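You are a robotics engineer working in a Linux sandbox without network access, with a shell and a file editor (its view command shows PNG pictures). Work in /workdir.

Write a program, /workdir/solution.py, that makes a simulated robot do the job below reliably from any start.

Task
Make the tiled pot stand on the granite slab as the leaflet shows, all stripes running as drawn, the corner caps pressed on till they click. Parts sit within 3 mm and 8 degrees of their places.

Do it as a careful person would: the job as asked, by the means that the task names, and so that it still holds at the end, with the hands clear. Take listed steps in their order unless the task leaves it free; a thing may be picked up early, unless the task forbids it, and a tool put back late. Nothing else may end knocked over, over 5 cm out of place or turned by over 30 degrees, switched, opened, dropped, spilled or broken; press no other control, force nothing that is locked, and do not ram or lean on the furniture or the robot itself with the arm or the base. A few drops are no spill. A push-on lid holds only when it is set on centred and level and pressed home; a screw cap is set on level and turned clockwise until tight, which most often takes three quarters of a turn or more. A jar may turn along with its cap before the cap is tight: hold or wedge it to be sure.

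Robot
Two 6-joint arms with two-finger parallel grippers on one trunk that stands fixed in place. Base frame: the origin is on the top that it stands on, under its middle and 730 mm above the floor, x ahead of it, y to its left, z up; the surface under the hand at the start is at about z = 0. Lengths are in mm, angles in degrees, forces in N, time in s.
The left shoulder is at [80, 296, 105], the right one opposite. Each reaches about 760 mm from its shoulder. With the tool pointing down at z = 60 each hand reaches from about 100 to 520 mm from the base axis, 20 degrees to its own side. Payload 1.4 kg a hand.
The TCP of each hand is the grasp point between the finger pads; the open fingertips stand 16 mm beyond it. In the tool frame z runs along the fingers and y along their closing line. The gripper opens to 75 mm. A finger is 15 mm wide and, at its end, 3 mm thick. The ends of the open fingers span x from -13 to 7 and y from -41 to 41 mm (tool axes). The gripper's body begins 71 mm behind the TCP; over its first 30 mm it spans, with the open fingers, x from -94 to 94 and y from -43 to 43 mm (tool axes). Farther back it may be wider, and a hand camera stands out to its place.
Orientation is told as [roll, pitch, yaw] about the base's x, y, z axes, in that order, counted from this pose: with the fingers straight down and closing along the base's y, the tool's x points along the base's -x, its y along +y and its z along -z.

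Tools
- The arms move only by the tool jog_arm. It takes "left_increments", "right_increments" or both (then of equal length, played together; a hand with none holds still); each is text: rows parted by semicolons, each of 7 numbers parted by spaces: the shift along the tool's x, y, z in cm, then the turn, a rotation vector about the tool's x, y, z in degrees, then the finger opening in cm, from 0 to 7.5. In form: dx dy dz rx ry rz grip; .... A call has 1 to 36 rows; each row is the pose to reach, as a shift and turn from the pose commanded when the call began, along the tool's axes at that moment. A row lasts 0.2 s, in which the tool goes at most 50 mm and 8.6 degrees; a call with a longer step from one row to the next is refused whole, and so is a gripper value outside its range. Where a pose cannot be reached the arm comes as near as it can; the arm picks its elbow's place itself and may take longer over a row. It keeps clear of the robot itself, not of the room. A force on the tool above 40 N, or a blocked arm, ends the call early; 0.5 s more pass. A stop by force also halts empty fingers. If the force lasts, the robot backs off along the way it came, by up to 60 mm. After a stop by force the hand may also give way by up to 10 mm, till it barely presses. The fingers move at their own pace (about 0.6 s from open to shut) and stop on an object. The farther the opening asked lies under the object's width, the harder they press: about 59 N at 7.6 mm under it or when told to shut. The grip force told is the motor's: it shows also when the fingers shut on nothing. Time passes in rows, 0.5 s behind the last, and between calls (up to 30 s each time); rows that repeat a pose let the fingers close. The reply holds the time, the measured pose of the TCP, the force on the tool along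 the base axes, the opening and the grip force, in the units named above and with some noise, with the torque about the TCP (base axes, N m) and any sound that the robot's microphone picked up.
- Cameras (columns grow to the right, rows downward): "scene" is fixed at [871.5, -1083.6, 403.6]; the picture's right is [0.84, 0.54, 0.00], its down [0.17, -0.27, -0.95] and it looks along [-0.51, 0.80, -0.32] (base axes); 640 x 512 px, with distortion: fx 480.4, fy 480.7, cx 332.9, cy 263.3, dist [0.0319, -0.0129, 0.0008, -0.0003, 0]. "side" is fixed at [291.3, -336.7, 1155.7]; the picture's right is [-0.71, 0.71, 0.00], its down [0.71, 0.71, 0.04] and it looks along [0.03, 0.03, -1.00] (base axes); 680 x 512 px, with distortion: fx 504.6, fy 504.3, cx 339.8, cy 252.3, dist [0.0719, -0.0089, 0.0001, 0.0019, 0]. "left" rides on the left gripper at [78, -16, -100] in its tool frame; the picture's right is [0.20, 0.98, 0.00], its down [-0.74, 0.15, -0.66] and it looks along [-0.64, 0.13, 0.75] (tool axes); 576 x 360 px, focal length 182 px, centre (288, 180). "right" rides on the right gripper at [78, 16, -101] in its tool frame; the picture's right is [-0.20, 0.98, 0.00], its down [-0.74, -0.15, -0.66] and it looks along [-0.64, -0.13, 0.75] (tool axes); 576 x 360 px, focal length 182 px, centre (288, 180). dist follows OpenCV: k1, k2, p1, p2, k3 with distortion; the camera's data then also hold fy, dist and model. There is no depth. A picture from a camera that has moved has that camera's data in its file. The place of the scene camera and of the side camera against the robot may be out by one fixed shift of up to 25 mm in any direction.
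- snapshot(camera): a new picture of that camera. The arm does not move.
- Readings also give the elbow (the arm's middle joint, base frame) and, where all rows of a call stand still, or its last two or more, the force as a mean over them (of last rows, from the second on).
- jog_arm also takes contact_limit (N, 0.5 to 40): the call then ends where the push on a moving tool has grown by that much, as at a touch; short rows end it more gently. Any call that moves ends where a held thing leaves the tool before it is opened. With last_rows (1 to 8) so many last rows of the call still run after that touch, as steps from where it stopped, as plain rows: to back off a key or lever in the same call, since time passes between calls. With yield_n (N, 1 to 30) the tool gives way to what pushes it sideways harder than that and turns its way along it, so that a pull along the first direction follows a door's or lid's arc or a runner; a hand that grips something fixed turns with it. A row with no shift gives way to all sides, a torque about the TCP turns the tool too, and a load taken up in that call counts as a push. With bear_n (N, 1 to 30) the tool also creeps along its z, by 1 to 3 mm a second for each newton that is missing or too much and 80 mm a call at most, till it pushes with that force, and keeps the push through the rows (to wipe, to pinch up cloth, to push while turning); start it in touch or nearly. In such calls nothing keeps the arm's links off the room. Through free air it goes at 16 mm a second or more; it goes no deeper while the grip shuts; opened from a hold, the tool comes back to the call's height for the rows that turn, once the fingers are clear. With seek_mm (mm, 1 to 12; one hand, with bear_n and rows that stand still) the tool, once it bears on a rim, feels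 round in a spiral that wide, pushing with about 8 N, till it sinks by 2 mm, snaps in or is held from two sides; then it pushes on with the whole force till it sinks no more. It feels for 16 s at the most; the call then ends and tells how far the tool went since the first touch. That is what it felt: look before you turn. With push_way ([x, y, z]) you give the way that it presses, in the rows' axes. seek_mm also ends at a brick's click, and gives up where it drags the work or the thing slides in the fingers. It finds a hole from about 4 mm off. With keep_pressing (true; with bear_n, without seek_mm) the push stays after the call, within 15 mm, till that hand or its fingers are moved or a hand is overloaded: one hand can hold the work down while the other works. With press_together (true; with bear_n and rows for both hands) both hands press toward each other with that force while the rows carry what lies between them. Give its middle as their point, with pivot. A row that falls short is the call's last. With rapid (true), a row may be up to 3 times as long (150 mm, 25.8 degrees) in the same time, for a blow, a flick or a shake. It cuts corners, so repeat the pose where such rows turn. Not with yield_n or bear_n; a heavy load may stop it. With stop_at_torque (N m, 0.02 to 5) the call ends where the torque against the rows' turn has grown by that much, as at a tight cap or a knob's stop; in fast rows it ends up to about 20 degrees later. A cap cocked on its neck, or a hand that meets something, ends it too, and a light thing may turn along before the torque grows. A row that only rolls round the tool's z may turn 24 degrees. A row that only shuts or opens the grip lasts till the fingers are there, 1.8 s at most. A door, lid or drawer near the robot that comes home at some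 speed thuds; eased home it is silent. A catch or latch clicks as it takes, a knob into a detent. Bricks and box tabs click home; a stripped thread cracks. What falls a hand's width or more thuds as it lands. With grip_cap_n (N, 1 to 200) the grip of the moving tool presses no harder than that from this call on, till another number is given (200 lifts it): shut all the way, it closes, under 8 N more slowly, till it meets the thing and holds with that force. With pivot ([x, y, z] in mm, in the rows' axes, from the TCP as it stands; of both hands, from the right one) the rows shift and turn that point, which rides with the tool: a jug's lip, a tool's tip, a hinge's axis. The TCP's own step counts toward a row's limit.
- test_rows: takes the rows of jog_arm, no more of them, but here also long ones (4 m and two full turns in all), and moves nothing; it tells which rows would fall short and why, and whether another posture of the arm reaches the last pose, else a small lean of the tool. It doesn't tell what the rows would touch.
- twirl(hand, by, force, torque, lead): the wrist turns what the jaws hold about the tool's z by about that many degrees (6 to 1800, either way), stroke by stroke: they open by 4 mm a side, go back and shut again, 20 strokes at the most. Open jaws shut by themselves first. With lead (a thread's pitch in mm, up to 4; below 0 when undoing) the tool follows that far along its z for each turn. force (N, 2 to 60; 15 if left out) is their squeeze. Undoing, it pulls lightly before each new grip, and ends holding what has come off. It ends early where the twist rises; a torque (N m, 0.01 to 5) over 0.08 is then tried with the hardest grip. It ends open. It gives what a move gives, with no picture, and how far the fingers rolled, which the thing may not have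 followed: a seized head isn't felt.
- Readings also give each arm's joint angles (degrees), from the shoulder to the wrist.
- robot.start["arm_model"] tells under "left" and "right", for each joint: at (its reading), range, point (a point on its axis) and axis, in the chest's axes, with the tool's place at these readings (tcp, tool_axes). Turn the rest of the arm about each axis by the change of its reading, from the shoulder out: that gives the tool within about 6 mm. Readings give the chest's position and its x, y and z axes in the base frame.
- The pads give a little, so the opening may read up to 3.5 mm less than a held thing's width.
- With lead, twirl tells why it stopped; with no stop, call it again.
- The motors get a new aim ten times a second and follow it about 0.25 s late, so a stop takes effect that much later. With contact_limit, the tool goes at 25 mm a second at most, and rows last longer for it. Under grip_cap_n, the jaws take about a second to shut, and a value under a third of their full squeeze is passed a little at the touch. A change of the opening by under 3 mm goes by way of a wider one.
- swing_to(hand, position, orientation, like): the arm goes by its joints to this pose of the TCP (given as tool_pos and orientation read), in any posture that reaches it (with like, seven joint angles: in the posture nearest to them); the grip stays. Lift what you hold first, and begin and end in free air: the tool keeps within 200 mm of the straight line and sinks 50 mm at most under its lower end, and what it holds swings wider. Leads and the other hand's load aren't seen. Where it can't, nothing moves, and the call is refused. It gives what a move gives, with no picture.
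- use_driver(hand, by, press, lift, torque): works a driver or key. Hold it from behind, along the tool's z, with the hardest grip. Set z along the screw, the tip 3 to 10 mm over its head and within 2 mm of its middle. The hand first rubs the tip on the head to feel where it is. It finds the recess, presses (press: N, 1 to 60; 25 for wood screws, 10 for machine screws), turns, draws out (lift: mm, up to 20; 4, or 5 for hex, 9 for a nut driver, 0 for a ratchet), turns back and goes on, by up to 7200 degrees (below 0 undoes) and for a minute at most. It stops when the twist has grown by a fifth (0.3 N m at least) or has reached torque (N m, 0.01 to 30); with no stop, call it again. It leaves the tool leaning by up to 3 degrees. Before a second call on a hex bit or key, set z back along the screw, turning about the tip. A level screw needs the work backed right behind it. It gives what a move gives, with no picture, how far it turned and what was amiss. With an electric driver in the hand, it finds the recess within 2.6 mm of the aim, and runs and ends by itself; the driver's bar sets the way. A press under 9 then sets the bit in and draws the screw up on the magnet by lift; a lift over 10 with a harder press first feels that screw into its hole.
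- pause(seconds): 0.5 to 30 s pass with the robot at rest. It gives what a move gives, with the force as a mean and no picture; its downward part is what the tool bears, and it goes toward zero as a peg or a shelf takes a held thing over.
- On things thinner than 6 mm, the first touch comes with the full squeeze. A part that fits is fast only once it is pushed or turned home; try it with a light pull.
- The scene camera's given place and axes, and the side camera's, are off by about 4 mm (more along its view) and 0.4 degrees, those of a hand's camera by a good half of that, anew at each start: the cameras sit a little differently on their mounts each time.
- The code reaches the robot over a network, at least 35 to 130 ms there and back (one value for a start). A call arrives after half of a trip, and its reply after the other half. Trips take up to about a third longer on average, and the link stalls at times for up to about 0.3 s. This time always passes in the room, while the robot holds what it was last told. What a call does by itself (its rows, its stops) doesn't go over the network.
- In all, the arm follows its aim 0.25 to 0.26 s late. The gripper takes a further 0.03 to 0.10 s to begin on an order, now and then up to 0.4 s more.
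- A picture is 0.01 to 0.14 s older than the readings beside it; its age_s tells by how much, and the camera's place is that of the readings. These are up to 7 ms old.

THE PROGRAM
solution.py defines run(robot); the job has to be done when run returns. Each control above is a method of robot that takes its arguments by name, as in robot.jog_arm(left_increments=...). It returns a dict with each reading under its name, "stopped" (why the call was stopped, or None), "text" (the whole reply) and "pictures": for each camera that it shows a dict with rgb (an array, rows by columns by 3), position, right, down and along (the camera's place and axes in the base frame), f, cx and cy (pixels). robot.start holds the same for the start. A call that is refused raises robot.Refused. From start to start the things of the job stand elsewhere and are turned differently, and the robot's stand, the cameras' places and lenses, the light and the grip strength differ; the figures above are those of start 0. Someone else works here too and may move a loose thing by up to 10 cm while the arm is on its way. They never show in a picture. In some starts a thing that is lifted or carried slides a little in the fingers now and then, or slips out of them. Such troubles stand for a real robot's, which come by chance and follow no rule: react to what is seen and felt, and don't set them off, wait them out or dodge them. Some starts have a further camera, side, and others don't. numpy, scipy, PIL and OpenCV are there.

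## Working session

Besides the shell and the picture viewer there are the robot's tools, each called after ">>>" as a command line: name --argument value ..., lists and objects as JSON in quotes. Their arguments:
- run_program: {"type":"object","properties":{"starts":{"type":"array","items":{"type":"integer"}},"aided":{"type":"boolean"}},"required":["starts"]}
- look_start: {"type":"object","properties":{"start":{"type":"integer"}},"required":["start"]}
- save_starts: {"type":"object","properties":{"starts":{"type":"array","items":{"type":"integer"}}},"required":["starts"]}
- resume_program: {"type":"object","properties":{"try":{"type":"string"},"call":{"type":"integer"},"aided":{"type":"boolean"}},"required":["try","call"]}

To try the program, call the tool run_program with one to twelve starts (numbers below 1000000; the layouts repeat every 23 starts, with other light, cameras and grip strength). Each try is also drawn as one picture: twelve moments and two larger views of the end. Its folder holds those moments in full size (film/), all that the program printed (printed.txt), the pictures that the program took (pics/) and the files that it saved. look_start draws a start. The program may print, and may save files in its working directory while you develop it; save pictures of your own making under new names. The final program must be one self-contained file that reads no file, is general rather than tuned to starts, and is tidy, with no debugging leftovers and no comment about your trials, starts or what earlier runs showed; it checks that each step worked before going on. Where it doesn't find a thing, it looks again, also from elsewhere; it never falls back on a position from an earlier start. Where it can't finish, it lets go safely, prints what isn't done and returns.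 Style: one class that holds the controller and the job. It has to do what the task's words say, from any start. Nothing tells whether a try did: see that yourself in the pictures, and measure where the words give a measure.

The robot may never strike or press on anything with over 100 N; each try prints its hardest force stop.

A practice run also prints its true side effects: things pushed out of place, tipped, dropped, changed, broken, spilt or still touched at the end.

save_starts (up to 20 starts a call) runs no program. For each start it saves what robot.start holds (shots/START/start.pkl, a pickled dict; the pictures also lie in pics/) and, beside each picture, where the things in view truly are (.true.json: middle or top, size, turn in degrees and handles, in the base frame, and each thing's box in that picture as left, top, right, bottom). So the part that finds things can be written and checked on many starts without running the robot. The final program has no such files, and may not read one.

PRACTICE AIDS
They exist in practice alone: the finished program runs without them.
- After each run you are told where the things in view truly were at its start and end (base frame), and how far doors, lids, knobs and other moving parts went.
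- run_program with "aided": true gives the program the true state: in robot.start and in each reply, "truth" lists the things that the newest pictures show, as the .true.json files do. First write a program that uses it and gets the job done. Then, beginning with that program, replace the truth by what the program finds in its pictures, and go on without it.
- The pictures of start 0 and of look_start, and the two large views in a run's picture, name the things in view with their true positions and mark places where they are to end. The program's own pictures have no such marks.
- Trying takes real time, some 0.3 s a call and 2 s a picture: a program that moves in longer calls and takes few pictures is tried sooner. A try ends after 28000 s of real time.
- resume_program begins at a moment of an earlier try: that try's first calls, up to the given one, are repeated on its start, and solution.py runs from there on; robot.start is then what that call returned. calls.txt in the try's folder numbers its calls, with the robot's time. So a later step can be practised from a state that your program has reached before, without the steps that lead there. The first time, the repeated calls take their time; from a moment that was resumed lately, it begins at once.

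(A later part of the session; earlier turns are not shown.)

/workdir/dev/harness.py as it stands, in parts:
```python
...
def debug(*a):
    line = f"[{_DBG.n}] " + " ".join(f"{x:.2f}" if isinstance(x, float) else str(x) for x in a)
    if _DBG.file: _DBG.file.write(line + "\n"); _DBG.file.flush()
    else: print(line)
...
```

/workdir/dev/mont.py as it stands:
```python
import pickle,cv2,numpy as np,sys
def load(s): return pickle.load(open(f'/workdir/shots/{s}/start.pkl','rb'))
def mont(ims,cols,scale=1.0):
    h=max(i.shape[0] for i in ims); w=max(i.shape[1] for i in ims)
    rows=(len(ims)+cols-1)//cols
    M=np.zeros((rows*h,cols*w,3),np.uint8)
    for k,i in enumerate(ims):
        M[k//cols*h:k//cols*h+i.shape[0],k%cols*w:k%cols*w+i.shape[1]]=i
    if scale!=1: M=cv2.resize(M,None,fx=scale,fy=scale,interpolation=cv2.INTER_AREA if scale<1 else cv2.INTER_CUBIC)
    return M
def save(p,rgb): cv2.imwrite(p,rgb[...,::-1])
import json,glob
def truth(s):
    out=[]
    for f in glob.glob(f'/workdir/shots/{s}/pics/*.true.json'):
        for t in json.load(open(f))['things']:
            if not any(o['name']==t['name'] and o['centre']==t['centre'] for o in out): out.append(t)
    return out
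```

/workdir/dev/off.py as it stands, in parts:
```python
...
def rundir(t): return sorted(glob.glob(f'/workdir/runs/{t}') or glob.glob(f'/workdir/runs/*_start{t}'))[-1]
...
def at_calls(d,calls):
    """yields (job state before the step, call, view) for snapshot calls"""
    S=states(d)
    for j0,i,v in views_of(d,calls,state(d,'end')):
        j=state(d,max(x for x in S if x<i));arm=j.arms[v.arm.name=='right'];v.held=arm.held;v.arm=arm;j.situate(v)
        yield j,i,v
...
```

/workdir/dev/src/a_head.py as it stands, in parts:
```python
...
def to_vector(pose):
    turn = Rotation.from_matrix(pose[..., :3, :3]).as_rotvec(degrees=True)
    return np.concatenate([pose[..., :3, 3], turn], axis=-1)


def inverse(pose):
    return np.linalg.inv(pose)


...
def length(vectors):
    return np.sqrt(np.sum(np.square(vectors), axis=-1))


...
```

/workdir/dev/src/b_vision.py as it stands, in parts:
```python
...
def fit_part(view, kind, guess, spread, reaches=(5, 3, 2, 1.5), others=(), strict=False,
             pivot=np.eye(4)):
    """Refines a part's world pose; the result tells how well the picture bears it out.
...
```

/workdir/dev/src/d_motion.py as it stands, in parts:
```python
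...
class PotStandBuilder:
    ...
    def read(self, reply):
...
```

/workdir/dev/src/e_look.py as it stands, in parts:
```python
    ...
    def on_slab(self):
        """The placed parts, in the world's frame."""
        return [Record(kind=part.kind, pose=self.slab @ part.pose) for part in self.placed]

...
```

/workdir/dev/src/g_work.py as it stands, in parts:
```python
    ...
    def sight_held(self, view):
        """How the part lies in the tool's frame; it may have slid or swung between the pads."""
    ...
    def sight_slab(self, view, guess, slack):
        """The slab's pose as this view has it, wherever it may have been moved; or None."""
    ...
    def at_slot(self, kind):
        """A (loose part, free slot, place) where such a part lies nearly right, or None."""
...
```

```bash
cd /workdir/dev; cat src/e_look.py; cat off.py; cat v.sh; cat sub.py
```

```text
    # ------------------------------------------------------------------------ looking
    def look(self, arm):
        picture = self.robot.snapshot(camera=arm.name)["pictures"][arm.name]
        told = shift(*picture["position"])
        axes = np.transpose([picture[axis] for axis in ("right", "down", "along")])
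        told[:3, :3] = Rotation.from_matrix(axes).as_matrix()
        arm.q = solve_joints(arm.side, inverse(shoulder(arm.side)) @ told
                             @ inverse(camera_mount(arm.side)))
        view = Record(arm=arm, q=arm.q.copy(), other_q=self.other(arm).q.copy(),
                      held=arm.held, opening=arm.opening, image=picture["rgb"])
        view.call = _DBG.n  #dbg
        self.situate(view)
        return view

    def situate(self, view):
        """Works out from the arm's model where a picture was taken, and the table's shade."""
        view.tool = tool_pose(view.arm, view.q)
        view.camera = view.tool @ view.arm.mount
        view.clear = hand_mask(view.arm.mount, view.opening)
        top, valid, _ = top_view(view, 0, 8.0, 280)
        grey = top[valid].mean(axis=1)
        dark = top[valid][grey <= np.percentile(grey, 60)]
        view.table = float(np.median(dark.mean(axis=1)))
        view.tint = dark.mean(axis=0) / dark.mean()

    def in_sight(self, view, points):
        """Which points a view shows, past the arms, the mast and the leaflet."""
        eye = view.camera[:3, 3]
        seen = sample(view.clear, project(carry(inverse(view.camera), points))) > 0.99
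        own, own_sizes = arm_balls(view.arm, view.q)
        others, sizes = arm_balls(self.other(view.arm), view.other_q)
        gripper = len(BALLS[3])
        centres = np.vstack([own[:-gripper], others, TRUNK[:, :3]])
        radii = np.r_[own_sizes[:-gripper], sizes, TRUNK[:, 3]]
        seen &= (segment_distance(centres[:, None], eye, points) > radii[:, None] - 8).all(axis=0)
        if self.leaflet is not None:
            rays = eye + np.linspace(0.05, 1, 20)[:, None, None] * (points - eye)
            seen &= leaflet_distance(rays, self.leaflet).min(axis=0) > 0
        return seen

    def visit(self, arm, worth, margin=20):
        """Goes to the most worthwhile lookout that it can reach and takes a picture there."""
        order = np.argsort(-worth)[:150]
        order = order[worth[order] > 0]
        for index in order[self.clearance(arm, self.lookouts[order]) > margin][:12]:
            if self.travel(arm, self.lookouts[index], margin):
                return self.look(arm)
        return None

    # ------------------------------------------------------------------------ calibrating
    def note_slab(self, view):
        """Takes a view of the bare slab as a measurement for the arm's model."""
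        fit = find_slab(view)
        if fit is None:
            return
        seen = view.camera @ fit.pose
        place = np.r_[seen[:2, 3], heading(seen)]
        self.slab_places = self.slab_places or [place]
        quarter = 90 * round((self.slab_places[-1][2] - place[2]) / 90)
        axes = np.kron(np.eye(2), spin(2, quarter)[:3, :3])
        spread = axes.T @ inverse(fit.information) @ axes
        spread += np.diag(np.square([0.8, 0.8, 0.8, 0.13, 0.13, 0.13]))
        sight = Record(q=view.q, pose=fit.pose @ spin(2, quarter), place=len(self.slab_places) - 1,
                       weight=inverse(np.linalg.cholesky(spread)))
        view.arm.sights.append(sight)
        misfit, places, models = self.misfit, self.slab_places, [arm.model for arm in self.arms]
        self.adjust_models()
        if self.misfit > misfit + 22:                  # the slab has been moved
            debug("slab moved", self.misfit - misfit)  #dbg
            self.slab_places = places + [place + (0, 0, quarter)]
            sight.place += 1
            for arm, model in zip(self.arms, models):
                set_model(arm, model)
            self.adjust_models()

    def adjust_models(self):
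        """Fits both arms' models and the slab's places to all views of the slab."""
        def misses(arm, model, places):
            set_model(arm, model)
            found = [(model - MODEL) / MODEL_SPREAD]
            if arm.sights:
                q, poses, weights, index = (np.array([getattr(sight, key) for sight in arm.sights])
                                            for key in ("q", "pose", "weight", "place"))
                slabs = np.array([flat(*place) for place in places.reshape(-1, 3)])[index]
                miss = to_vector(inverse(tool_pose(arm, q) @ arm.mount @ poses) @ slabs)
                found += list(np.einsum("nij,nj->ni", weights, miss))
            return np.concatenate(found)

        def all_misses(values):
            *models, places = np.split(values, (len(MODEL), 2 * len(MODEL)))
            return np.concatenate([misses(arm, model, places)
                                   for arm, model in zip(self.arms, models)])

        values = np.concatenate([arm.model for arm in self.arms] + self.slab_places)
        for _ in range(2):
            miss = all_misses(values)
            slope = np.transpose([(all_misses(values + step) - miss) / 0.01
                                  for step in 0.01 * np.eye(len(values))])
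            change = np.zeros(len(values))
            for _ in range(6):
                weighted = slope.T / np.sqrt(1 + ((miss + slope @ change) / 2) ** 2)
                change = -np.linalg.solve(weighted @ slope + 1e-6 * np.eye(len(values)),
                                          weighted @ miss)
            values = values + change
        self.misfit = np.sum(8 * (np.sqrt(1 + (all_misses(values) / 2) ** 2) - 1))
        self.slab_places = list(values[2 * len(MODEL):].reshape(-1, 3))
        self.slab = flat(*self.slab_places[-1])
        debug("models", len(self.arms[0].sights), len(self.arms[1].sights), float(self.misfit))  #dbg

    def fit_fingers(self, arm, views):
        """Finds where the camera truly sits from the dark fingers in its pictures."""
        image = np.percentile([view.image for view in views], 88, axis=0).astype(np.float32)
        still = Record(image=image, clear=np.ones(PICTURE, np.float32))
        fit = fit_pose(still, inverse(camera_mount(arm.side)), finger_edges(views[-1].opening),
                       (5, 5, 5, 0.01, 0.01, 0.01), (10, 8, 5, 3, 2))
        debug("fingers", fit.share, (inverse(fit.pose) - camera_mount(arm.side))[:3, 3])  #dbg
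        if fit.share > 0.6:
            arm.finger_mount = inverse(fit.pose)
            set_model(arm, arm.model)

    def fold(self, arm):
        """Draws an arm in and up where it stands, then turns it inward."""
        corners = [arm.command, np.r_[arm.command[0], FOLDED[1:5], arm.command[5]],
                   np.r_[FOLDED[:5], -110]]
        self.follow(arm, from_polar(between(to_polar(np.array(corners)))))

    def look_round(self):
        """The first pictures, from folded postures that need no knowledge of the room."""
        views = []
        for arm in self.arms:
            self.fold(arm)
            self.settle(arm)
        for azimuth in (35, 15, 50):
            for arm in self.arms:
                for roll in (-110, -55, 0, 55, 110):
                    self.follow(arm, between([arm.command, np.r_[azimuth, FOLDED[1:5], roll]]))
                    views.append(self.look(arm))
                self.fit_fingers(arm, views[-5:])
                for view in views[-5:]:
                    self.situate(view)
                    self.note_slab(view)
            if self.slab is not None:
                for view in views:
                    self.situate(view)
                self.leaflet = find_leaflet(views, self.slab)
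                if self.leaflet is not None:
                    return views
        raise LookupError("the slab or the leaflet is not to be seen")

    def park(self, arm):
        """Folds an arm to where it is least in the other's way."""
        if np.abs(arm.command - arm.rest).max() < 1 and length(self.slab[:2, 3] - arm.shunned) < 40:
            return
        postures = np.array([np.r_[azimuth, FOLDED[1:]] for azimuth in range(-135, 61, 15)])
        hands = tool_pose(arm, postures)[:, :2, 3]
        away = (np.minimum(length(hands - self.slab[:2, 3]), 450)
                + np.minimum(length(hands - (250, 0)), 450) - 0.2 * np.abs(postures[:, 0]))
        order = np.argsort(-away)
        for index in order[self.clearance(arm, postures[order]) > 40]:
            if np.abs(arm.command - postures[index]).max() < 1 or self.travel(arm, postures[index]):
                arm.rest, arm.shunned = postures[index], self.slab[:2, 3]
                return

    def take_over(self, arm):
        """Makes way for an arm to work."""
        self.park(self.other(arm))
        self.active = arm
        return arm

    def calibrate(self, arm):
        """Views the slab from unlike postures, which shows how the arm truly stands."""
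        points = carry(self.slab, np.array([(x, y, SLAB_TOP) for x in (-90, -30, 30, 90)
                                            for y in (-90, -30, 30, 90)]))
        scale = np.array([40, 35, 40, 25, 20, 70])
        views = []
        while len(views) < 14 and len(arm.sights) < 9 + (len(views) < 6) * 99:
            sharp = sharpness(arm, self.lookouts, points)
            tried = [sight.q for sight in arm.sights] + [view.q for view in views] + [FOLDED]
            novelty = length((self.lookouts[:, None] - tried) / scale).min(axis=1)
            worth = (sharp > 0).mean(axis=1) ** 2 * np.minimum(sharp.mean(axis=1), 0.7) * novelty
            view = self.visit(arm, worth, 50 if len(arm.sights) < 3 else 35)
            if view is None:
                break
            views.append(view)
            self.note_slab(view)
        return views

    def survey(self):
        """Finds slab and leaflet, calibrates both arms and notes the parts seen meanwhile."""
        views = self.look_round()
        for arm in sorted(self.arms, key=lambda arm: -len(arm.sights)):
            views += self.calibrate(self.take_over(arm))
        for view in views:
            self.situate(view)
        leaflet = find_leaflet(views, self.slab)
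        self.leaflet = self.leaflet if leaflet is None else leaflet
        for view in views:
            self.note_parts(view)

    # ------------------------------------------------------------------------ finding parts
    def slab_gap(self, points):
        return box_distance(points, self.slab, np.array([SLAB_HALF, SLAB_HALF, PIN_TOP / 2]))

    def on_slab(self):
        """The placed parts, in the world's frame."""
        return [Record(kind=part.kind, pose=self.slab @ part.pose) for part in self.placed]

    def is_placed(self, view, part):
        """Whether what a view shows as a loose part may just be one of the placed ones."""
        middle = along_ray(view, part.pose, SLAB_TOP)[None, :3, 3] + (0, 0, THICKNESS / 2)
        return any(box_distance(middle, fixed.pose, half_size(fixed.kind))[0] < 0
                   and length((fixed.pose[:3, 3] - middle[0])[:2]) < (45 if fixed.kind == "strip" else 9)
                   for fixed in self.on_slab() if fixed.kind == part.kind)

    def drop(self, part):
        self.parts = [known for known in self.parts if known is not part]

    def note_parts(self, view, span=400, stray=None):
        """Adds the loose parts that a picture shows to the known ones."""
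        shown = self.in_sight(view, self.ground) & (
            np.abs(self.ground - view.camera[:3, 3])[:, :2].max(axis=1) < span - 60)
        self.seen = np.maximum(self.seen, shown * sharpness(view.arm, view.q[None], self.ground)[0])
        found = [part for part in find_parts(view, span)
                 if self.slab_gap(carry(part.pose, 0.7 * outline(part.kind))).min() > 0]
        if stray and (self.slab_gap(self.ground[shown]) < 0).any():
            found += [part for part in find_parts(view, span, stray)
                      if part.sharpness > 0.55 and part.pose[2, 3] > 5
                      and self.slab_gap(carry(part.pose, outline(stray))).min() < 10
                      and not self.is_placed(view, part)]
        for part in found:
            corners = carry(part.pose, 0.7 * outline(part.kind) + (0, 0, THICKNESS))
            if self.in_sight(view, corners).mean() < 0.6:
                continue
            rivals = [known for known in self.parts if overlap(known, part)]
            if all(part.sharpness > min(0.85 * known.sharpness, 0.7) for known in rivals):
                self.parts = [known for known in self.parts if not overlap(known, part)] + [part]

    def loose(self, kind):
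        return [part for part in self.parts if part.kind == kind]

    def doubt(self, pose):
        """Marks the surroundings of a place as worth another look."""
        near = length(self.ground[:, :2] - pose[:2, 3]) < 140
        self.seen[near], self.interest[near] = 0, 5

    def search(self, kind):
        """Looks over what it has not yet seen well, till it knows one more such part."""
        reach = np.min([length(self.ground - arm.base[:3, 3]) for arm in self.arms], axis=0)
        weight = self.interest * (leaflet_distance(self.ground, self.leaflet) > 5) * (reach < 800)
        weight /= 1 + (length(self.ground - self.slab[:3, 3]) / 330) ** 4
        wanted = np.where((self.slab_gap(self.ground) < 15) & (self.interest > 1), 0.7, 0.45)
        known = len(self.loose(kind))
        for _ in range(14):
            cells = np.flatnonzero(weight * (wanted - self.seen) > 0.002)
            if not len(cells):
                break
            sharp = [np.minimum(sharpness(arm, self.lookouts, self.ground[cells]), wanted[cells])
                     for arm in self.arms]
            gains = [(np.maximum(one - np.maximum(self.seen[cells], 0.2), 0) @ weight[cells])
                     * (1.3 if arm is self.active else 1) for arm, one in zip(self.arms, sharp)]
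            index = int(np.argmax([gain.max() for gain in gains]))
            arm = self.take_over(self.arms[index])
            view = self.visit(arm, gains[index])
            if view is None:
                weight[cells] *= np.where(sharp[index][gains[index].argmax()] > 0.2, 0.3, 1)
                continue
            self.note_parts(view, stray=kind if wanted.max() > 0.5 else None)
            weight *= np.where(sharpness(arm, view.q[None], self.ground)[0] > 0.3, 0.4, 1)
            debug("search", kind, arm.name, float(gains[index].max()), len(self.parts))  #dbg
            if len(self.loose(kind)) > known:
                return
        self.seen = np.minimum(self.seen, 0.31)       # the next search begins afresh
        self.doubt(self.slab)
# offline helpers: from off import *
import glob,pickle,sys,os,time
exec(''.join(open(f).read() for f in sorted(glob.glob('/workdir/dev/src/*.py')))+open('/workdir/dev/harness.py').read())
from mont import mont,save,truth
def rundir(t): return sorted(glob.glob(f'/workdir/runs/{t}') or glob.glob(f'/workdir/runs/*_start{t}'))[-1]
def readlog(d,decode=True):
    L=[];f=open(d+'/log.pk','rb')
    while True:
        try: n,k,r=pickle.load(f)
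        except Exception: break
        if isinstance(r,dict) and decode:
            for p in r['pictures'].values(): p['rgb']=cv2.imdecode(p['rgb'],1)
        L.append((n,k,r))
    return L
class End(BaseException): pass
class Replay:
    class Refused(Exception): pass
    def __init__(s,d,until=10**9): s.L=readlog(d,False);s.start=s.L[0][2];s.i=0;s.until=until
    def __getattr__(s,n):
        def f(**k):
            s.i+=1;_DBG.n=s.i
            if s.i>=len(s.L) or s.i>s.until: raise End
            m,kk,r=s.L[s.i]
            if m!=n: print('diverged',s.i,m,n);raise End
            if isinstance(r,str): raise s.Refused(r)
            r=dict(r);r['pictures']={c:dict(p,rgb=cv2.imdecode(p['rgb'],1)) for c,p in r['pictures'].items()}
            return r
        return f
def campose(p):
    T=shift(*p['position']);T[:3,:3]=Rotation.from_matrix(np.array([p['right'],p['down'],p['along']]).T).as_matrix();return T
def dots(im,px,c,s=1):
    for u in px.reshape(-1,2):
        x,y=np.round((u+.5)*s-.5).astype(int)
        if 0<=x<im.shape[1] and 0<=y<im.shape[0]: im[y,x]=c
def state(d,name='end'):
    j=PotStandBuilder.__new__(PotStandBuilder);j.__dict__.update(pickle.load(open(f'{d}/state_{name}.pk','rb')));upgrade(j);return j
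import re
KN={'brass corner cap':'cap','walnut edge strip':'strip','brown centre tile':'centre','grey striped tile':'grey','cream striped tile':'cream','granite slab':'slab'}
def world_truth(s,j):
    T=truth(s%23);S=[t for t in T if 'slab' in t['name']][0];A=flat(*S['centre'][:2],S['yaw'])
    A=A@spin(2,90*round((heading(j.slab)-heading(A))/90));M=j.slab@inverse(A)
    return [(KN[t['name']],M@flat(*t['centre'][:2],t['yaw'])) for t in T if t['name'] in KN and 'slab' not in t['name']]
def thaw(j,v):
    v.image=v.image.astype(np.float32);j.situate(v);return v
def pic(L,i): 
    p=list(L[i][2]['pictures'].values())[0]['rgb'];return p if p.ndim==3 else cv2.imdecode(p,1)
def zoom(L,calls,box=(215,110,365,230),s=2.5,cols=3,f='a.png'):
    ims=[]
    for i in calls:
        im=cv2.resize(pic(L,i)[box[1]:box[3],box[0]:box[2]],None,fx=s,fy=s,interpolation=cv2.INTER_CUBIC);cv2.putText(im,str(i),(2,14),0,.5,(0,255,0));ims.append(im)
    save(f,mont(ims,cols))
def views_of(d,calls=None,j=None):
    """re-creates views from a log; yields (i, name, reply or view)"""
    R=Replay(d);j=j or PotStandBuilder(R);j.robot=R;j.read(R.start)
    for i,(n,k,r) in enumerate(R.L):
        if i==0 or isinstance(r,str): continue
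        if n=='snapshot':
            if k['camera'] in SIDES and (calls is None or i in calls): R.i=i-1;yield j,i,j.look(j.arms[k['camera']=='right'])
        elif 'clock' in r: j.read(r)
def states(d): return sorted(int(re.findall(r'_(\d+)\.pk',f)[0]) for f in glob.glob(d+'/state_*.pk') if re.findall(r'_(\d+)\.pk',f))
def at_calls(d,calls):
    """yields (job state before the step, call, view) for snapshot calls"""
    S=states(d)
    for j0,i,v in views_of(d,calls,state(d,'end')):
        j=state(d,max(x for x in S if x<i));arm=j.arms[v.arm.name=='right'];v.held=arm.held;v.arm=arm;j.situate(v)
        yield j,i,v
def overlay(v,fits,box=(188,70,388,230),s=4):
    im=cv2.resize(np.clip(v.image*1.3,0,255).astype(np.uint8),None,fx=s,fy=s,interpolation=cv2.INTER_CUBIC)
    for P,e,met in fits:
        for u,m in zip(project(carry(P,e[:,:3])),met): cv2.circle(im,tuple(np.round((u+.5)*s-.5).astype(int)),1,(0,255,0) if m else (255,0,0),-1)
    return im[box[1]*s:box[3]*s,box[0]*s:box[2]*s]
#!/bin/bash
# v.sh dir from to [pattern to drop]
awk -F'[][]' -v a=$2 -v b=$3 '$2>=a && $2<=b' /workdir/runs/$1/debug.txt | grep -Ev "^\[[0-9]+\] (models|${4:-zzz})" | sed -E 's/\[\([0-9]+, .*//; s/ +/ /g; s/\[ /[/g; s/ \]/]/g' | awk '{k=$1 $2 $3; if(k!=p || $2!="no")print; p=k}' | cut -c1-170
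def sub(p,*pairs):
    p='/workdir/dev/src/'+p;s=open(p).read()
    for a,b in pairs:
        assert s.count(a)==1,(p,a,s.count(a))
        s=s.replace(a,b)
    open(p,'w').write(s)
def cut(p,start,end,new):
    p='/workdir/dev/src/'+p;s=open(p).read();assert s.count(start)==1,(start,s.count(start))
    i=s.index(start);k=len(s) if end is None else s.index(end,i+1);open(p,'w').write(s[:i]+new+s[k:])
```

```bash
cd /workdir/dev; ls ../runs; cat t34.py; ./v.sh 009_start17 50 330 'descend|slab \[|held|opened|closed|part ' | head -120
```

```text
003_start2
004_start25
004_start7
004_start9
005_start9
006_start0
006_start1
006_start12
006_start15
006_start19
006_start3
007_start0
007_start11
007_start13
007_start19
008_start17
008_start2
009_start17
009_start2
009_start4
009_start6
from off import *
import off; off.debug=lambda *a:0
for run in ('009_start17','009_start2','009_start4'):
    d=rundir(run);txt=open(d+'/debug.txt').read()
    J={int(m):k for m,k in re.findall(r'\[(\d+)\] JUDGE (\w+) ',txt)}
    M={int(m):k for m,k in re.findall(r'\[(\d+)\] MISS (centre|grey|cream|strip) 2 ',txt) if int(m)<870}
    for j,i,v in at_calls(d,list(J)+list(M)):
        if run=='009_start2' and i>280: j.placed=[p for p in j.placed if p.kind!='strip' or (j.slab@p.pose)[0,3]>380 or (j.slab@p.pose)[1,3]<-100]
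        for p in j.placed: p.pose=p.place
        sl=j.sight_slab(v,j.slab,4)
        if sl is None: print(i,'no slab');continue
        if i in M:
            T=inverse(sl)@v.tool@j.sight_held(v);s=min((s for s in j.slots if s.kind==M[i]),key=lambda s:length((s.pose-T)[:2,3]))
            print(run[9:],i,'held',M[i],(T-s.pose)[:3,3].round(1));continue
        kind=J[i];n=j.at_slot(kind)
        if n is None: continue
        place=n[2];others=j.on_slab()
        sp={'cap':(2,2,.7,.5,.5,.01),'strip':(2,2,2.5,.5,3,1)}.get(kind,(2,2,2.5,3,3,2))
        f=fit_part(v,kind,sl@place,sp,(6,4,2.5,1.5),others)
        print(run[9:],i,'JUDGE',kind,to_vector(inverse(sl@place)@f.pose).round(1),round(f.share,2),round(f.likeness,2))
[54] leaflet 545.00 80.00 0.00 0.75 0.35
[54] choose cap right [176.88 -28.69] tilt 0.00 3.00
[58] pick miss [0.54 -2.07 -2.17] [0.6 0.1 0.6]
[60] pick miss [0.03 -0.59 1.58] [-0.6 0.6 1.4]
[62] pick miss [0.15 -1.11 -0.21] [0.3 0.1 0.1]
[66] MISS cap 0 [2.65 -0.85 28.9 0.66 -0.93 1.27] [1.4 1.2 -0.1]
[68] MISS cap 1 [-0.63 0.64 12.16 -0.24 0.21 -0.39] [0.5 0.2 -0.1]
[70] MISS cap 2 [-0.68 -0.47 1.67 -6.92 -0.96 0.14] [1.1 1. 7.9]
[71] heard snap 1
[73] JUDGE cap [-0.85 0.42 0.63 -3.95 0.81 -0.] 0.93 1.00 True
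[73] choose cap right [433.76 -100.51] tilt 12.00 4.27
[77] pick miss [1.47 -2.44 0.33] [1.2 -0.2 0.4]
[81] MISS cap 0 [2.34 -6.31 34.86 0.01 -1.26 -1.15] [-1.9 -1.1 -0.9]
[83] MISS cap 1 [0.52 -1.39 12.27 0.28 0.26 0.43] [-1.7 -1.3 -0.5]
[85] MISS cap 2 [1.06 0.77 -0.61 0.37 -0.36 -0.1] [0.9 -0.1 3.2]
[86] heard snap 2
[88] JUDGE cap [0.07 0.69 0.37 -0.75 -0.66 0.] 0.98 1.00 True
[88] choose cap right [546.37 -315.71] tilt 22.00 5.09
[92] pick miss [-0.25 -0.79 1.62] [0.2 0.9 0.]
[94] pick miss [0.3 -0.31 -0.09] [-0.4 -0.3 1.6]
[98] MISS cap 0 [-1.51 -3.42 25.43 0.34 0.3 -0.01] [-0.7 -1.2 -0.5]
[100] MISS cap 1 [-2.17 -0.56 11.14 0.25 0.3 0.06] [0.2 -0.6 -0.3]
[102] MISS cap 2 [-0.56 -0.14 5.43 0.13 -0.2 -0.22] [-0.6 -1. 7.7]
[105] JUDGE cap [2.31 -2.97 -1.71 -3.28 -3.98 -0.] 0.68 1.00 False
[105] choose cap left [251.98 141.5] tilt 0.00 -95.88
[109] JUDGE cap [-1.03 -2.74 0.89 2.73 -1.93 -0.] 0.44 1.00 False
[113] JUDGE cap [-1.27 -2.91 0.84 2.62 -0.72 0.] 0.46 1.00 False
[117] JUDGE cap [-2.07 -4.8 5.39 -4.73 -2.24 -0.01] 0.60 1.00 False
[117] choose cap left [244.75 135.84] tilt 0.00 -96.92
[121] pick miss [-0.11 -0.01 -2.41] [0.2 0.6 0.9]
[123] pick miss [-1.23 -0.74 0.68] [0.3 0.1 0.5]
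[127] MISS cap 0 [-3.43 1.38 38.99 7.82 -21.92 -1.06] [-3.2 -0.6 -0.9]
[129] MISS cap 1 [2.81 -0.19 15.37 -0.17 -0.06 0.32] [0.5 0.6 1.2]
[131] MISS cap 2 [-1.4 -1.32 10.53 -0.61 0.65 0.62] [0.4 2.9 8.]
[133] MISS cap 3 [-1.51 -1.24 10.25 -0.81 0.36 0.22] [-0.4 2.5 8.]
[135] MISS cap 4 [-1.45 -1.48 10.33 -0.79 0.84 0.52] [0.2 2.2 8.]
[137] MISS cap 5 [-1.59 -0.95 10.05 -0.78 0.59 0.51] [0.4 2.2 7.3]
[139] MISS cap 6 [-1.55 -1.52 10.01 -0.6 0.32 0.32] [0.2 2.6 7.6]
[141] MISS cap 7 [-1.54 -1.47 10. -0.63 0.25 0.32] [-0.7 3.4 8.5]
[145] MISS cap 0 [3.35 -4.86 31.06 -0.25 0.04 0.55] [2.2 1. -0.7]
[147] MISS cap 1 [-1.47 2.19 16.72 0.42 -0.03 -0.05] [0.7 1.7 4.6]
[149] MISS cap 2 [-0.76 -2.21 8.45 -1.3 0.83 0.71] [1. 5. 11.5]
[151] MISS cap 3 [-0.8 -2.41 8.24 -0.81 1.1 0.58] [-0.7 5.6 12.7]
[152] stopped left None []
[153] slab sought (array([2.15, 2.88, -1.63, 0.36, -0.25, 0.28]), np.int64(300), np.float64(0.967741935483871), 
[153] MISS cap 4 [-0.02 -1.6 9.04 -2.62 7.97 -0.49] [-2.8 -2.2 6.2]
[157] slab sought (array([-2.12, -2.53, 1. , -0.31, 0.24, -0.36]), np.int64(279), np.float64(0.96875), 
[157] MISS cap 5 [-1.06 -2.04 7.1 -0.83 1.14 0.85] [-0.1 5.3 10.9]
[158] heard snap 3
[159] MISS cap 6 [-0.84 -1.93 5.97 -0.78 1.03 0.73] [0.2 7.7 11.2]
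[160] stopped left None []
[161] MISS cap 7 [-1.25 -1.52 5.76 -2.78 8.61 0.82] [-0.4 2.7 8.3]
[164] heard pop 2
[167] MISS cap 0 [-4.59 8.41 32.3 -0.74 0.24 1.73] [-1.8 -1.6 -0.2]
[169] MISS cap 1 [1.02 0.79 15.37 -0.01 -0.29 0.51] [0.6 -0.1 3.1]
[171] MISS cap 2 [2.53 -0.82 15.85 -1.09 1.91 1.19] [0.1 5.7 12.4]
[173] MISS cap 3 [-4.62 -0.42 7.58 -0.8 1.99 0.44] [-0.9 2.4 6.8]
[174] stopped left None []
[175] MISS cap 4 [-4.58 -0.52 7.72 -2.24 1.52 0.87] [0.3 2.1 5.4]
[179] MISS cap 5 [-4.45 -0.56 7.54 -0.48 1.55 0.25] [0.5 1.8 6.1]
[181] MISS cap 6 [1.62 -0.43 15.58 -0.86 1.11 1.02] [-0.3 2.2 8.]
[183] MISS cap 7 [-5.33 -0.69 9.02 -0.55 1.81 0.06] [1.1 2.8 7.1]
[184] spot [240. 300.]
[190] choose cap left [243.2 290.19] tilt 0.00 5.39
[194] pick miss [-0.13 3.06 -1.71] [-0.1 0.2 0.5]
[196] pick miss [-0.38 0.39 -1.28] [-0.7 0.1 0.8]
[200] MISS cap 0 [4.38 6.72 30.81 0.8 -0.49 0.16] [-0.9 0.8 -1.3]
[202] MISS cap 1 [-0.41 -0.39 10.93 0.06 0.01 -0.1] [-0.8 -0.3 1.4]
[204] MISS cap 2 [-1.06 -0.08 1.18 4.29 5.46 -0.07] [0. -0.1 5.3]
[207] JUDGE cap [0.15 -0.37 0.41 5.14 3.96 0.] 0.98 1.00 True
[210] heard snap 3
[210] pressed [0.8 2.1 16.] [0.63 -1.26 1.58] [0.27 -1.38 -1.58] (0, 0, 0)
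[211] choose cap left [486.2 -77.59] tilt 31.00 9.23
[215] pick miss [-1.82 0.84 3.15] [-0.1 -0.4 0.8]
[217] pick miss [-0.91 -0.61 1.2] [0.6 0.2 1.3]
[221] MISS cap 0 [-1.92 -0.68 28.08 0.54 -0.24 -0.01] [2.3 -1.3 0.5]
[223] MISS cap 1 [-0.98 2.73 9.95 0.38 0.61 0.24] [-0.8 1.1 0.]
[225] MISS cap 2 [-0.5 -0.6 5.66 -0.1 -0.2 -0.06] [-2.4 2.3 7.7]
[227] MISS cap 3 [-0.12 -0.93 5.56 -0.01 -0.35 0.22] [-2.5 1.1 8.7]
[228] stopped left stopped in row 3 (left hand): it sank and bears again, or is held from two sides; the commanded pose is now the measured one []
[229] MISS cap 4 [2.94 -2.96 -0.97 -0.75 -1.36 0.25] [-0.3 -0.2 1.2]
[233] MISS cap 5 [2.95 -2.86 -1. -0.71 -0.56 -0.03] [0.3 1.4 0.2]
[235] MISS cap 6 [1.42 -2.23 3.64 -0.08 -0.52 0.12] [0.5 0.2 2.4]
[236] stopped left None []
[237] MISS cap 7 [3.44 -3.2 -1.33 -0.62 -2.36 -0.07] [-5.6 2.5 7.9]
[243] MISS cap 0 [-2.23 1.46 23.24 0.2 0.23 -0.04] [-1.8 0.3 -1.]
[245] MISS cap 1 [0.05 0.24 12.04 0.3 0.84 0.14] [-0.7 -0.2 1.]
[247] MISS cap 2 [0.26 -0.43 5.59 0.13 -0.32 -0.03] [-1.7 2. 8.4]
[249] slab sought None
[254] MISS cap 0 [0.39 -3. 36.89 -1.17 -0.26 0.13] [0.9 -0.5 0.3]
[256] MISS cap 1 [-0.17 1.44 11.22 0.46 0.13 0.18] [1.1 0.5 0.8]
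[258] MISS cap 2 [0.45 -0.43 5.45 0.08 0.03 0.] [-1.8 1.4 8.2]
[261] JUDGE cap [-1.48 0.9 2.67 -6.16 -8.92 -0.] 0.60 1.00 False
[261] choose cap left [433.93 140.63] tilt 12.00 -88.96
[265] pick miss [1.09 -0.26 1.51] [0.1 0. 0.6]
[267] pick miss [-0.48 0.69 1.04] [-0.4 0.1 0.]
[271] MISS cap 0 [-0.09 -3.08 35.4 0.18 0.35 -0.39] [1.7 -0.1 0.1]
[273] MISS cap 1 [0.29 1.62 11.39 2.84 2.97 0.31] [0.7 -0.2 1.1]
[275] MISS cap 2 [-0.46 -0.46 1.39 0.17 0.07 0.03] [0.7 0.6 4.7]
[278] JUDGE cap [0.22 -0.86 0.05 -0.17 -0.96 -0.] 0.98 1.00 True
[281] heard snap 4
[281] pressed [1.2 1.1 11.5] [0.31 -1.41 1.16] [1.31 -0.61 -1.16] (0, 0, 0)
[282] choose strip right [292.29 -359.71] tilt 12.00 4.18
[287] pick miss [-1.12 -1.52 -1.95] [-0.5 0. 0.5]
[289] pick miss [-1.53 -0.85 0.15] [0.1 -0.7 1.1]
[293] MISS strip 0 [0.08 -0.4 31.9 -0.25 0.43 0.33] [-1. -1.3 -0.8]
[295] MISS strip 1 [-2.38 2.2 12.23 0.18 0.28 0.03] [0.8 0.6 -0.2]
[297] MISS strip 2 [-0.74 1.45 7.86 -0.96 -0.1 -0.28] [1.5 0.5 9.7]
[299] MISS strip 3 [0.01 -0.28 1.38 -0.24 0.16 0.03] [0.3 -0.3 3.6]
[302] JUDGE strip [2.18 -0.49 3.26 0.21 -2.09 -0.36] 0.97 0.88 False
[302] choose strip right [335.9 -34.35] tilt 12.00 -96.22
[306] pick miss [-1.28 2.03 3.93] [0.5 -0.7 0.9]
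[308] pick miss [2.52 0.27 0.37] [1.2 1.4 0.9]
[312] MISS strip 0 [3.12 5.33 31.66 1.4 -0.25 -1.08] [0. -2. -0.6]
[314] MISS strip 1 [0.41 -0.04 12.77 -0.06 -0.1 0.01] [0.2 -0.2 0.1]
[316] MISS strip 2 [0.49 0.58 0.56 0.12 0.06 0.25] [1.9 1.4 6.4]
[319] JUDGE strip [0.69 0.76 0.76 0.57 -0.18 0.07] 0.95 0.76 True
[319] choose strip right [294.32 -140.31] tilt 22.00 4.85
[323] pick miss [-0.73 1.84 -0.98] [1. -0.5 -0.4]
[327] MISS strip 0 [0.4 1.45 39.26 1.16 0.17 -0.41] [-1.6 -0.1 0.7]
```

View /workdir/start0/pics/000_scene.png

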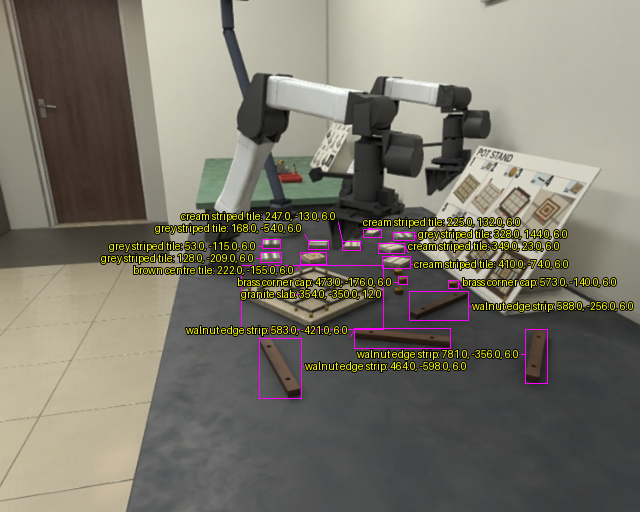

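```bash
cd /workdir/dev; cat > t35.py <<'E'
from off import *
import off; off.debug=lambda *a:0
for run in ('009_start17','009_start2','009_start4','009_start6'):
    d=rundir(run);txt=open(d+'/debug.txt').read()
    J={int(m):k for m,k in re.findall(r'\[(\d+)\] JUDGE (strip) ',txt) if int(m)<520}
    M={int(m):k for m,k in re.findall(r'\[(\d+)\] MISS (strip) [23] ',txt) if int(m)<520}
    for j,i,v in at_calls(d,list(J)+list(M)):
        if run=='009_start2' and i>280: j.placed=[p for p in j.placed if p.kind!='strip' or (j.slab@p.pose)[0,3]>380 or (j.slab@p.pose)[1,3]<-100]
        for p in j.placed: p.pose=p.place
        sl=j.sight_slab(v,j.slab,4)
        if sl is None: print(i,'no slab');continue
        if i in M:
            T=inverse(sl)@v.tool@j.sight_held(v);s=min((s for s in j.slots if s.kind==M[i]),key=lambda s:length((s.pose-T)[:2,3]));place=s.pose;tag='held %.1f'%(T[2,3]-16)
        else:
            n=j.at_slot('strip')
            if n is None: continue
            place=n[2];tag='JUDGE'
        others=j.on_slab();out=[]
        for sp in ((1.5,1.5,.5,.3,.3,.5),(2,2,2.5,.5,3,1)):
            f=fit_part(v,'strip',sl@place,sp,(6,4,2.5,1.5),others)
            out+=[to_vector(inverse(sl@place)@f.pose).round(1),round(f.share,2),round(f.likeness,2)]
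        print(run[9:],i,tag,*out)
E
time python3 t35.py | sed -E 's/ +/ /g'
```

```text
17 297 held 8.1 [-4.1 3.8 0.7 -0. 0.1 -0.2] 0.68 0.99 [ 0.3 2.4 6.4 0. -2.2 -0.9] 0.81 0.98
17 299 held 1.2 [-0.4 0.2 0.7 0. 0.3 0.1] 0.93 0.92 [ 0.4 -0.1 1.8 0. 0.1 0. ] 0.95 0.9
17 302 JUDGE [ 0.1 0.1 0.2 0. -0.1 -0.1] 0.88 0.84 [ 2.4 -0.5 3.3 0.1 -2. -0.5] 0.98 0.87
17 316 held 1.1 [-0.5 -0.3 0.5 -0. -0.1 0.3] 0.93 0.93 [-2.3 0.2 2.6 -0. 0.8 -0. ] 0.98 0.9
17 319 JUDGE [ 0.5 0.5 0.2 -0. 0.1 0.2] 0.95 0.73 [ 1.2 0.4 1.2 -0. -0.3 0.1] 0.92 0.71
17 331 held 4.4 [-1.6 -0.3 2.7 0.1 0.4 0.2] 0.91 0.86 [-0. -0.8 4.5 0.1 -0.4 -0.1] 1.0 0.87
17 334 JUDGE [-0.5 -0.1 -0.1 0. 0. -0. ] 0.83 0.8 [-0.9 0.1 -0.7 0.1 0.5 0.1] 0.82 0.8
17 369 held -0.1 [ 0.3 0.4 0.1 0. -0.1 -0.1] 0.95 0.72 [ 0.3 0.5 -0.1 0. -0.5 -0.2] 0.97 0.73
17 372 JUDGE [-0.8 -0.6 0.2 -0. -0.1 0.1] 0.74 0.73 [-0.7 -0.6 0. -0. 0.1 0.1] 0.76 0.73
17 389 held 0.7 [-0.3 0.1 0.3 0. 0. 0.2] 0.93 0.79 [ 0.5 -0.1 1.2 0. -0.5 0.1] 0.95 0.79
17 392 JUDGE [ 0.2 -0.2 0.1 -0. 0.1 -0. ] 0.89 0.84 [-2.1 0.4 3.2 -0.1 2. -0.4] 0.92 0.88
17 408 held 8.1 [-4.5 3.3 1. 0. 0. -0.1] 0.51 0.89 [1.4 1. 7.9 0.2 0.3 0. ] 0.97 0.94
17 410 held 8.2 [-4.9 3.4 1. 0. -0. -0.1] 0.51 0.93 [ 2.4 1.3 7.5 0.2 -1.5 -0.7] 0.84 0.97
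17 430 held 0.9 [-0.1 0.1 0.6 -0.1 -0. -0.6] 1.0 0.72 [ 0.3 0. 0.9 -0.3 -0.2 -0.6] 1.0 0.71
17 433 JUDGE [ 0.6 0.1 -0.3 0. 0. 0.1] 0.97 0.87 [ 0.8 0. -0.5 0. -0.1 0.1] 0.98 0.87
17 447 held 2.8 [ 0.4 0.3 2.1 0.1 0.5 -0. ] 0.94 0.91 [ 1.2 0.1 2.9 0.2 0.2 -0.1] 1.0 0.94
17 450 JUDGE [ 0.3 -0.1 -0. -0. 0. 0. ] 0.98 0.84 [ 0.2 -0.1 -0.1 -0. 0.1 0. ] 0.98 0.84
2 133 held 0.1 [ 0.2 0.1 0. -0. 0.1 -0. ] 0.92 0.98 [-0.3 0.3 0.8 -0. 0.7 -0.2] 0.94 0.91
2 136 JUDGE [ 0.1 -1. 0.3 0. -0.1 -1.1] 0.71 0.82 [ 0.3 -1. 0.7 -0. -1.7 -0.8] 0.69 0.8
2 150 held 0.1 [ 0.4 -1.8 0.1 0. 0. 0. ] 0.7 0.63 [-1.3 -0.4 4.8 -0.1 1.6 -0.4] 0.7 0.58
2 153 JUDGE [-0.3 1.8 0.8 -0. 0.4 0.2] 0.65 0.65 [ 1.7 0.8 4.6 0. -2.6 -0.6] 0.74 0.57
2 162 JUDGE [-0.3 0.4 0.6 0. 0.1 0. ] 0.83 0.79 [-2.2 0.2 5.5 0.1 1.7 0.2] 0.81 0.81
2 217 held -1.3 [ 0.2 0.3 0.1 -0. 0. -0. ] 1.0 0.99 [ 0.3 0.1 0.8 -0. 0.3 0. ] 1.0 0.97
2 220 JUDGE [-0.1 -0.2 0. -0. 0.1 -0.1] 0.97 0.95 [-0.8 0.1 1.3 -0. 0.9 -0.2] 0.99 0.91
2 278 held 0.3 [ 0.4 -0.3 0.1 0. 0.1 -0.1] 0.96 0.9 [ 0.4 -0.3 0.3 -0. 0.2 -0. ] 0.92 0.9
2 281 JUDGE [-0.6 0.2 0.2 -0. -0. -0.2] 0.9 0.93 [-1.6 0.5 1.7 -0. 0.7 -0.4] 0.92 0.96
2 292 JUDGE [-0.3 1.1 0.2 0. -0. -0.1] 0.84 0.94 [-0.3 1.1 0.3 0.1 -0.4 -0.2] 0.84 0.94
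4 154 held 0.3 [-0.4 -0.3 0.2 0. -0.1 0. ] 0.91 0.94 [ 0.9 -0.9 2.6 0. -1.8 -0.4] 0.96 0.89
4 157 JUDGE [ 0.9 -0.6 -0.3 -0. 0. -0.2] 0.93 0.88 [ 1. -0.6 -0.8 -0.1 -0.4 -0.1] 0.95 0.88
4 175 held 1.1 [ 0.2 0.3 0.4 -0. -0.2 -0.1] 0.93 0.93 [ 0.2 0.3 0.4 -0.1 -0.5 -0.1] 0.91 0.93
4 178 JUDGE [-0.3 -2.2 0.7 -0. -0.2 0.2] 0.67 0.77 [-1.3 -1.6 3.4 -0. 1.1 -0.2] 0.68 0.77
4 190 held -0.6 [ 0.6 -0. 0.1 -0. 0. 0.1] 0.95 0.88 [ 0.7 -0. 0.3 -0. -0.1 0. ] 0.95 0.88
4 193 JUDGE [-0.5 -0.5 0.4 -0. -0.1 -0.1] 0.85 0.9 [-1.3 -0.2 2.3 -0.1 1. -0.3] 0.84 0.88
4 207 held 1.7 [ 0.1 0.6 1.1 -0. -0.1 0.2] 0.89 0.76 [ 0. 0.8 1.8 -0.1 0.1 0.1] 0.89 0.68
4 210 JUDGE [-0. -1.1 0.2 0. 0. -0.2] 0.76 0.67 [-0.1 -1.3 0.5 0. 0.2 -0.5] 0.73 0.69
4 224 held 1.0 [-0.1 -0.4 0.4 0. 0.1 0.2] 0.96 0.94 [ 1.2 -0.7 2. 0. -0.5 0. ] 0.98 0.91
4 227 JUDGE [0.4 0. 0.4 0. 0.3 0. ] 0.81 0.77 [0.5 0. 0.7 0.1 0.4 0. ] 0.8 0.77
4 239 held 11.8 [-6.6 2.4 0.6 0. -0.2 -0.1] 0.63 1.0 [-1.7 0.6 8.1 0. -1.4 -0.4] 0.85 1.0
4 241 held 10.3 [-5.5 2. 0.7 0. -0.1 0.3] 0.69 1.0 [-1.3 0.1 8.7 0.1 -0.1 0.4] 1.0 1.0
4 246 JUDGE [-0.5 0.2 -0. 0. -0.2 0. ] 0.94 0.74 [ 1.9 -0.4 3. 0.1 -1.7 -0.3] 0.95 0.65
4 263 JUDGE [ 0.6 -0.5 0.5 -0. -0.1 -0.1] 0.8 0.87 [ 0.6 -0.5 1.5 -0. 0.4 -0.2] 0.81 0.88
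4 306 held 12.4 [-9.4 2.9 1.1 -0. -0.3 -0.4] 0.5 0.77 [-0.2 0.6 7.8 0.1 -3.9 -1.6] 0.69 0.81
4 308 held 12.5 [-9.6 3.1 0.8 -0. -0.6 -0.8] 0.49 0.77 [-0.5 0.9 7.7 0.1 -4.1 -2. ] 0.68 0.75
4 324 held 10.1 [-5.5 2.7 1.3 -0. -0. -0.1] 0.51 0.9 [-0.3 1.1 7.2 0.2 -1.5 -0.5] 0.76 0.91
4 326 held 10.2 [-6.8 3.2 1.1 -0. -0.2 -0.1] 0.47 0.82 [-1.8 1.5 7.5 0.1 -1.2 -0.4] 0.77 0.89
4 346 held 12.8 [-8.7 2.4 1. 0. -0.2 -0.9] 0.49 0.86 [ 0.8 0.3 7.6 0.1 -4.5 -2.3] 0.71 0.86
4 348 held 13.0 [-9.9 3.1 1.2 0. -0.3 -0.7] 0.51 0.84 [-0.5 0.9 7.8 0.1 -4.4 -2. ] 0.73 0.85
4 375 held 0.5 [ 0.2 0.2 0.3 0. 0. -0.1] 0.9 0.99 [ 1. -0.1 1.8 0. -1. -0.3] 0.93 0.97
4 378 JUDGE [-0.1 -0.3 0.2 -0. -0. -0. ] 0.83 0.8 [-0.6 -0.2 1.3 -0.1 0.6 -0.2] 0.87 0.81
real	0m21.118s
user	0m17.833s
sys	0m0.470s
```

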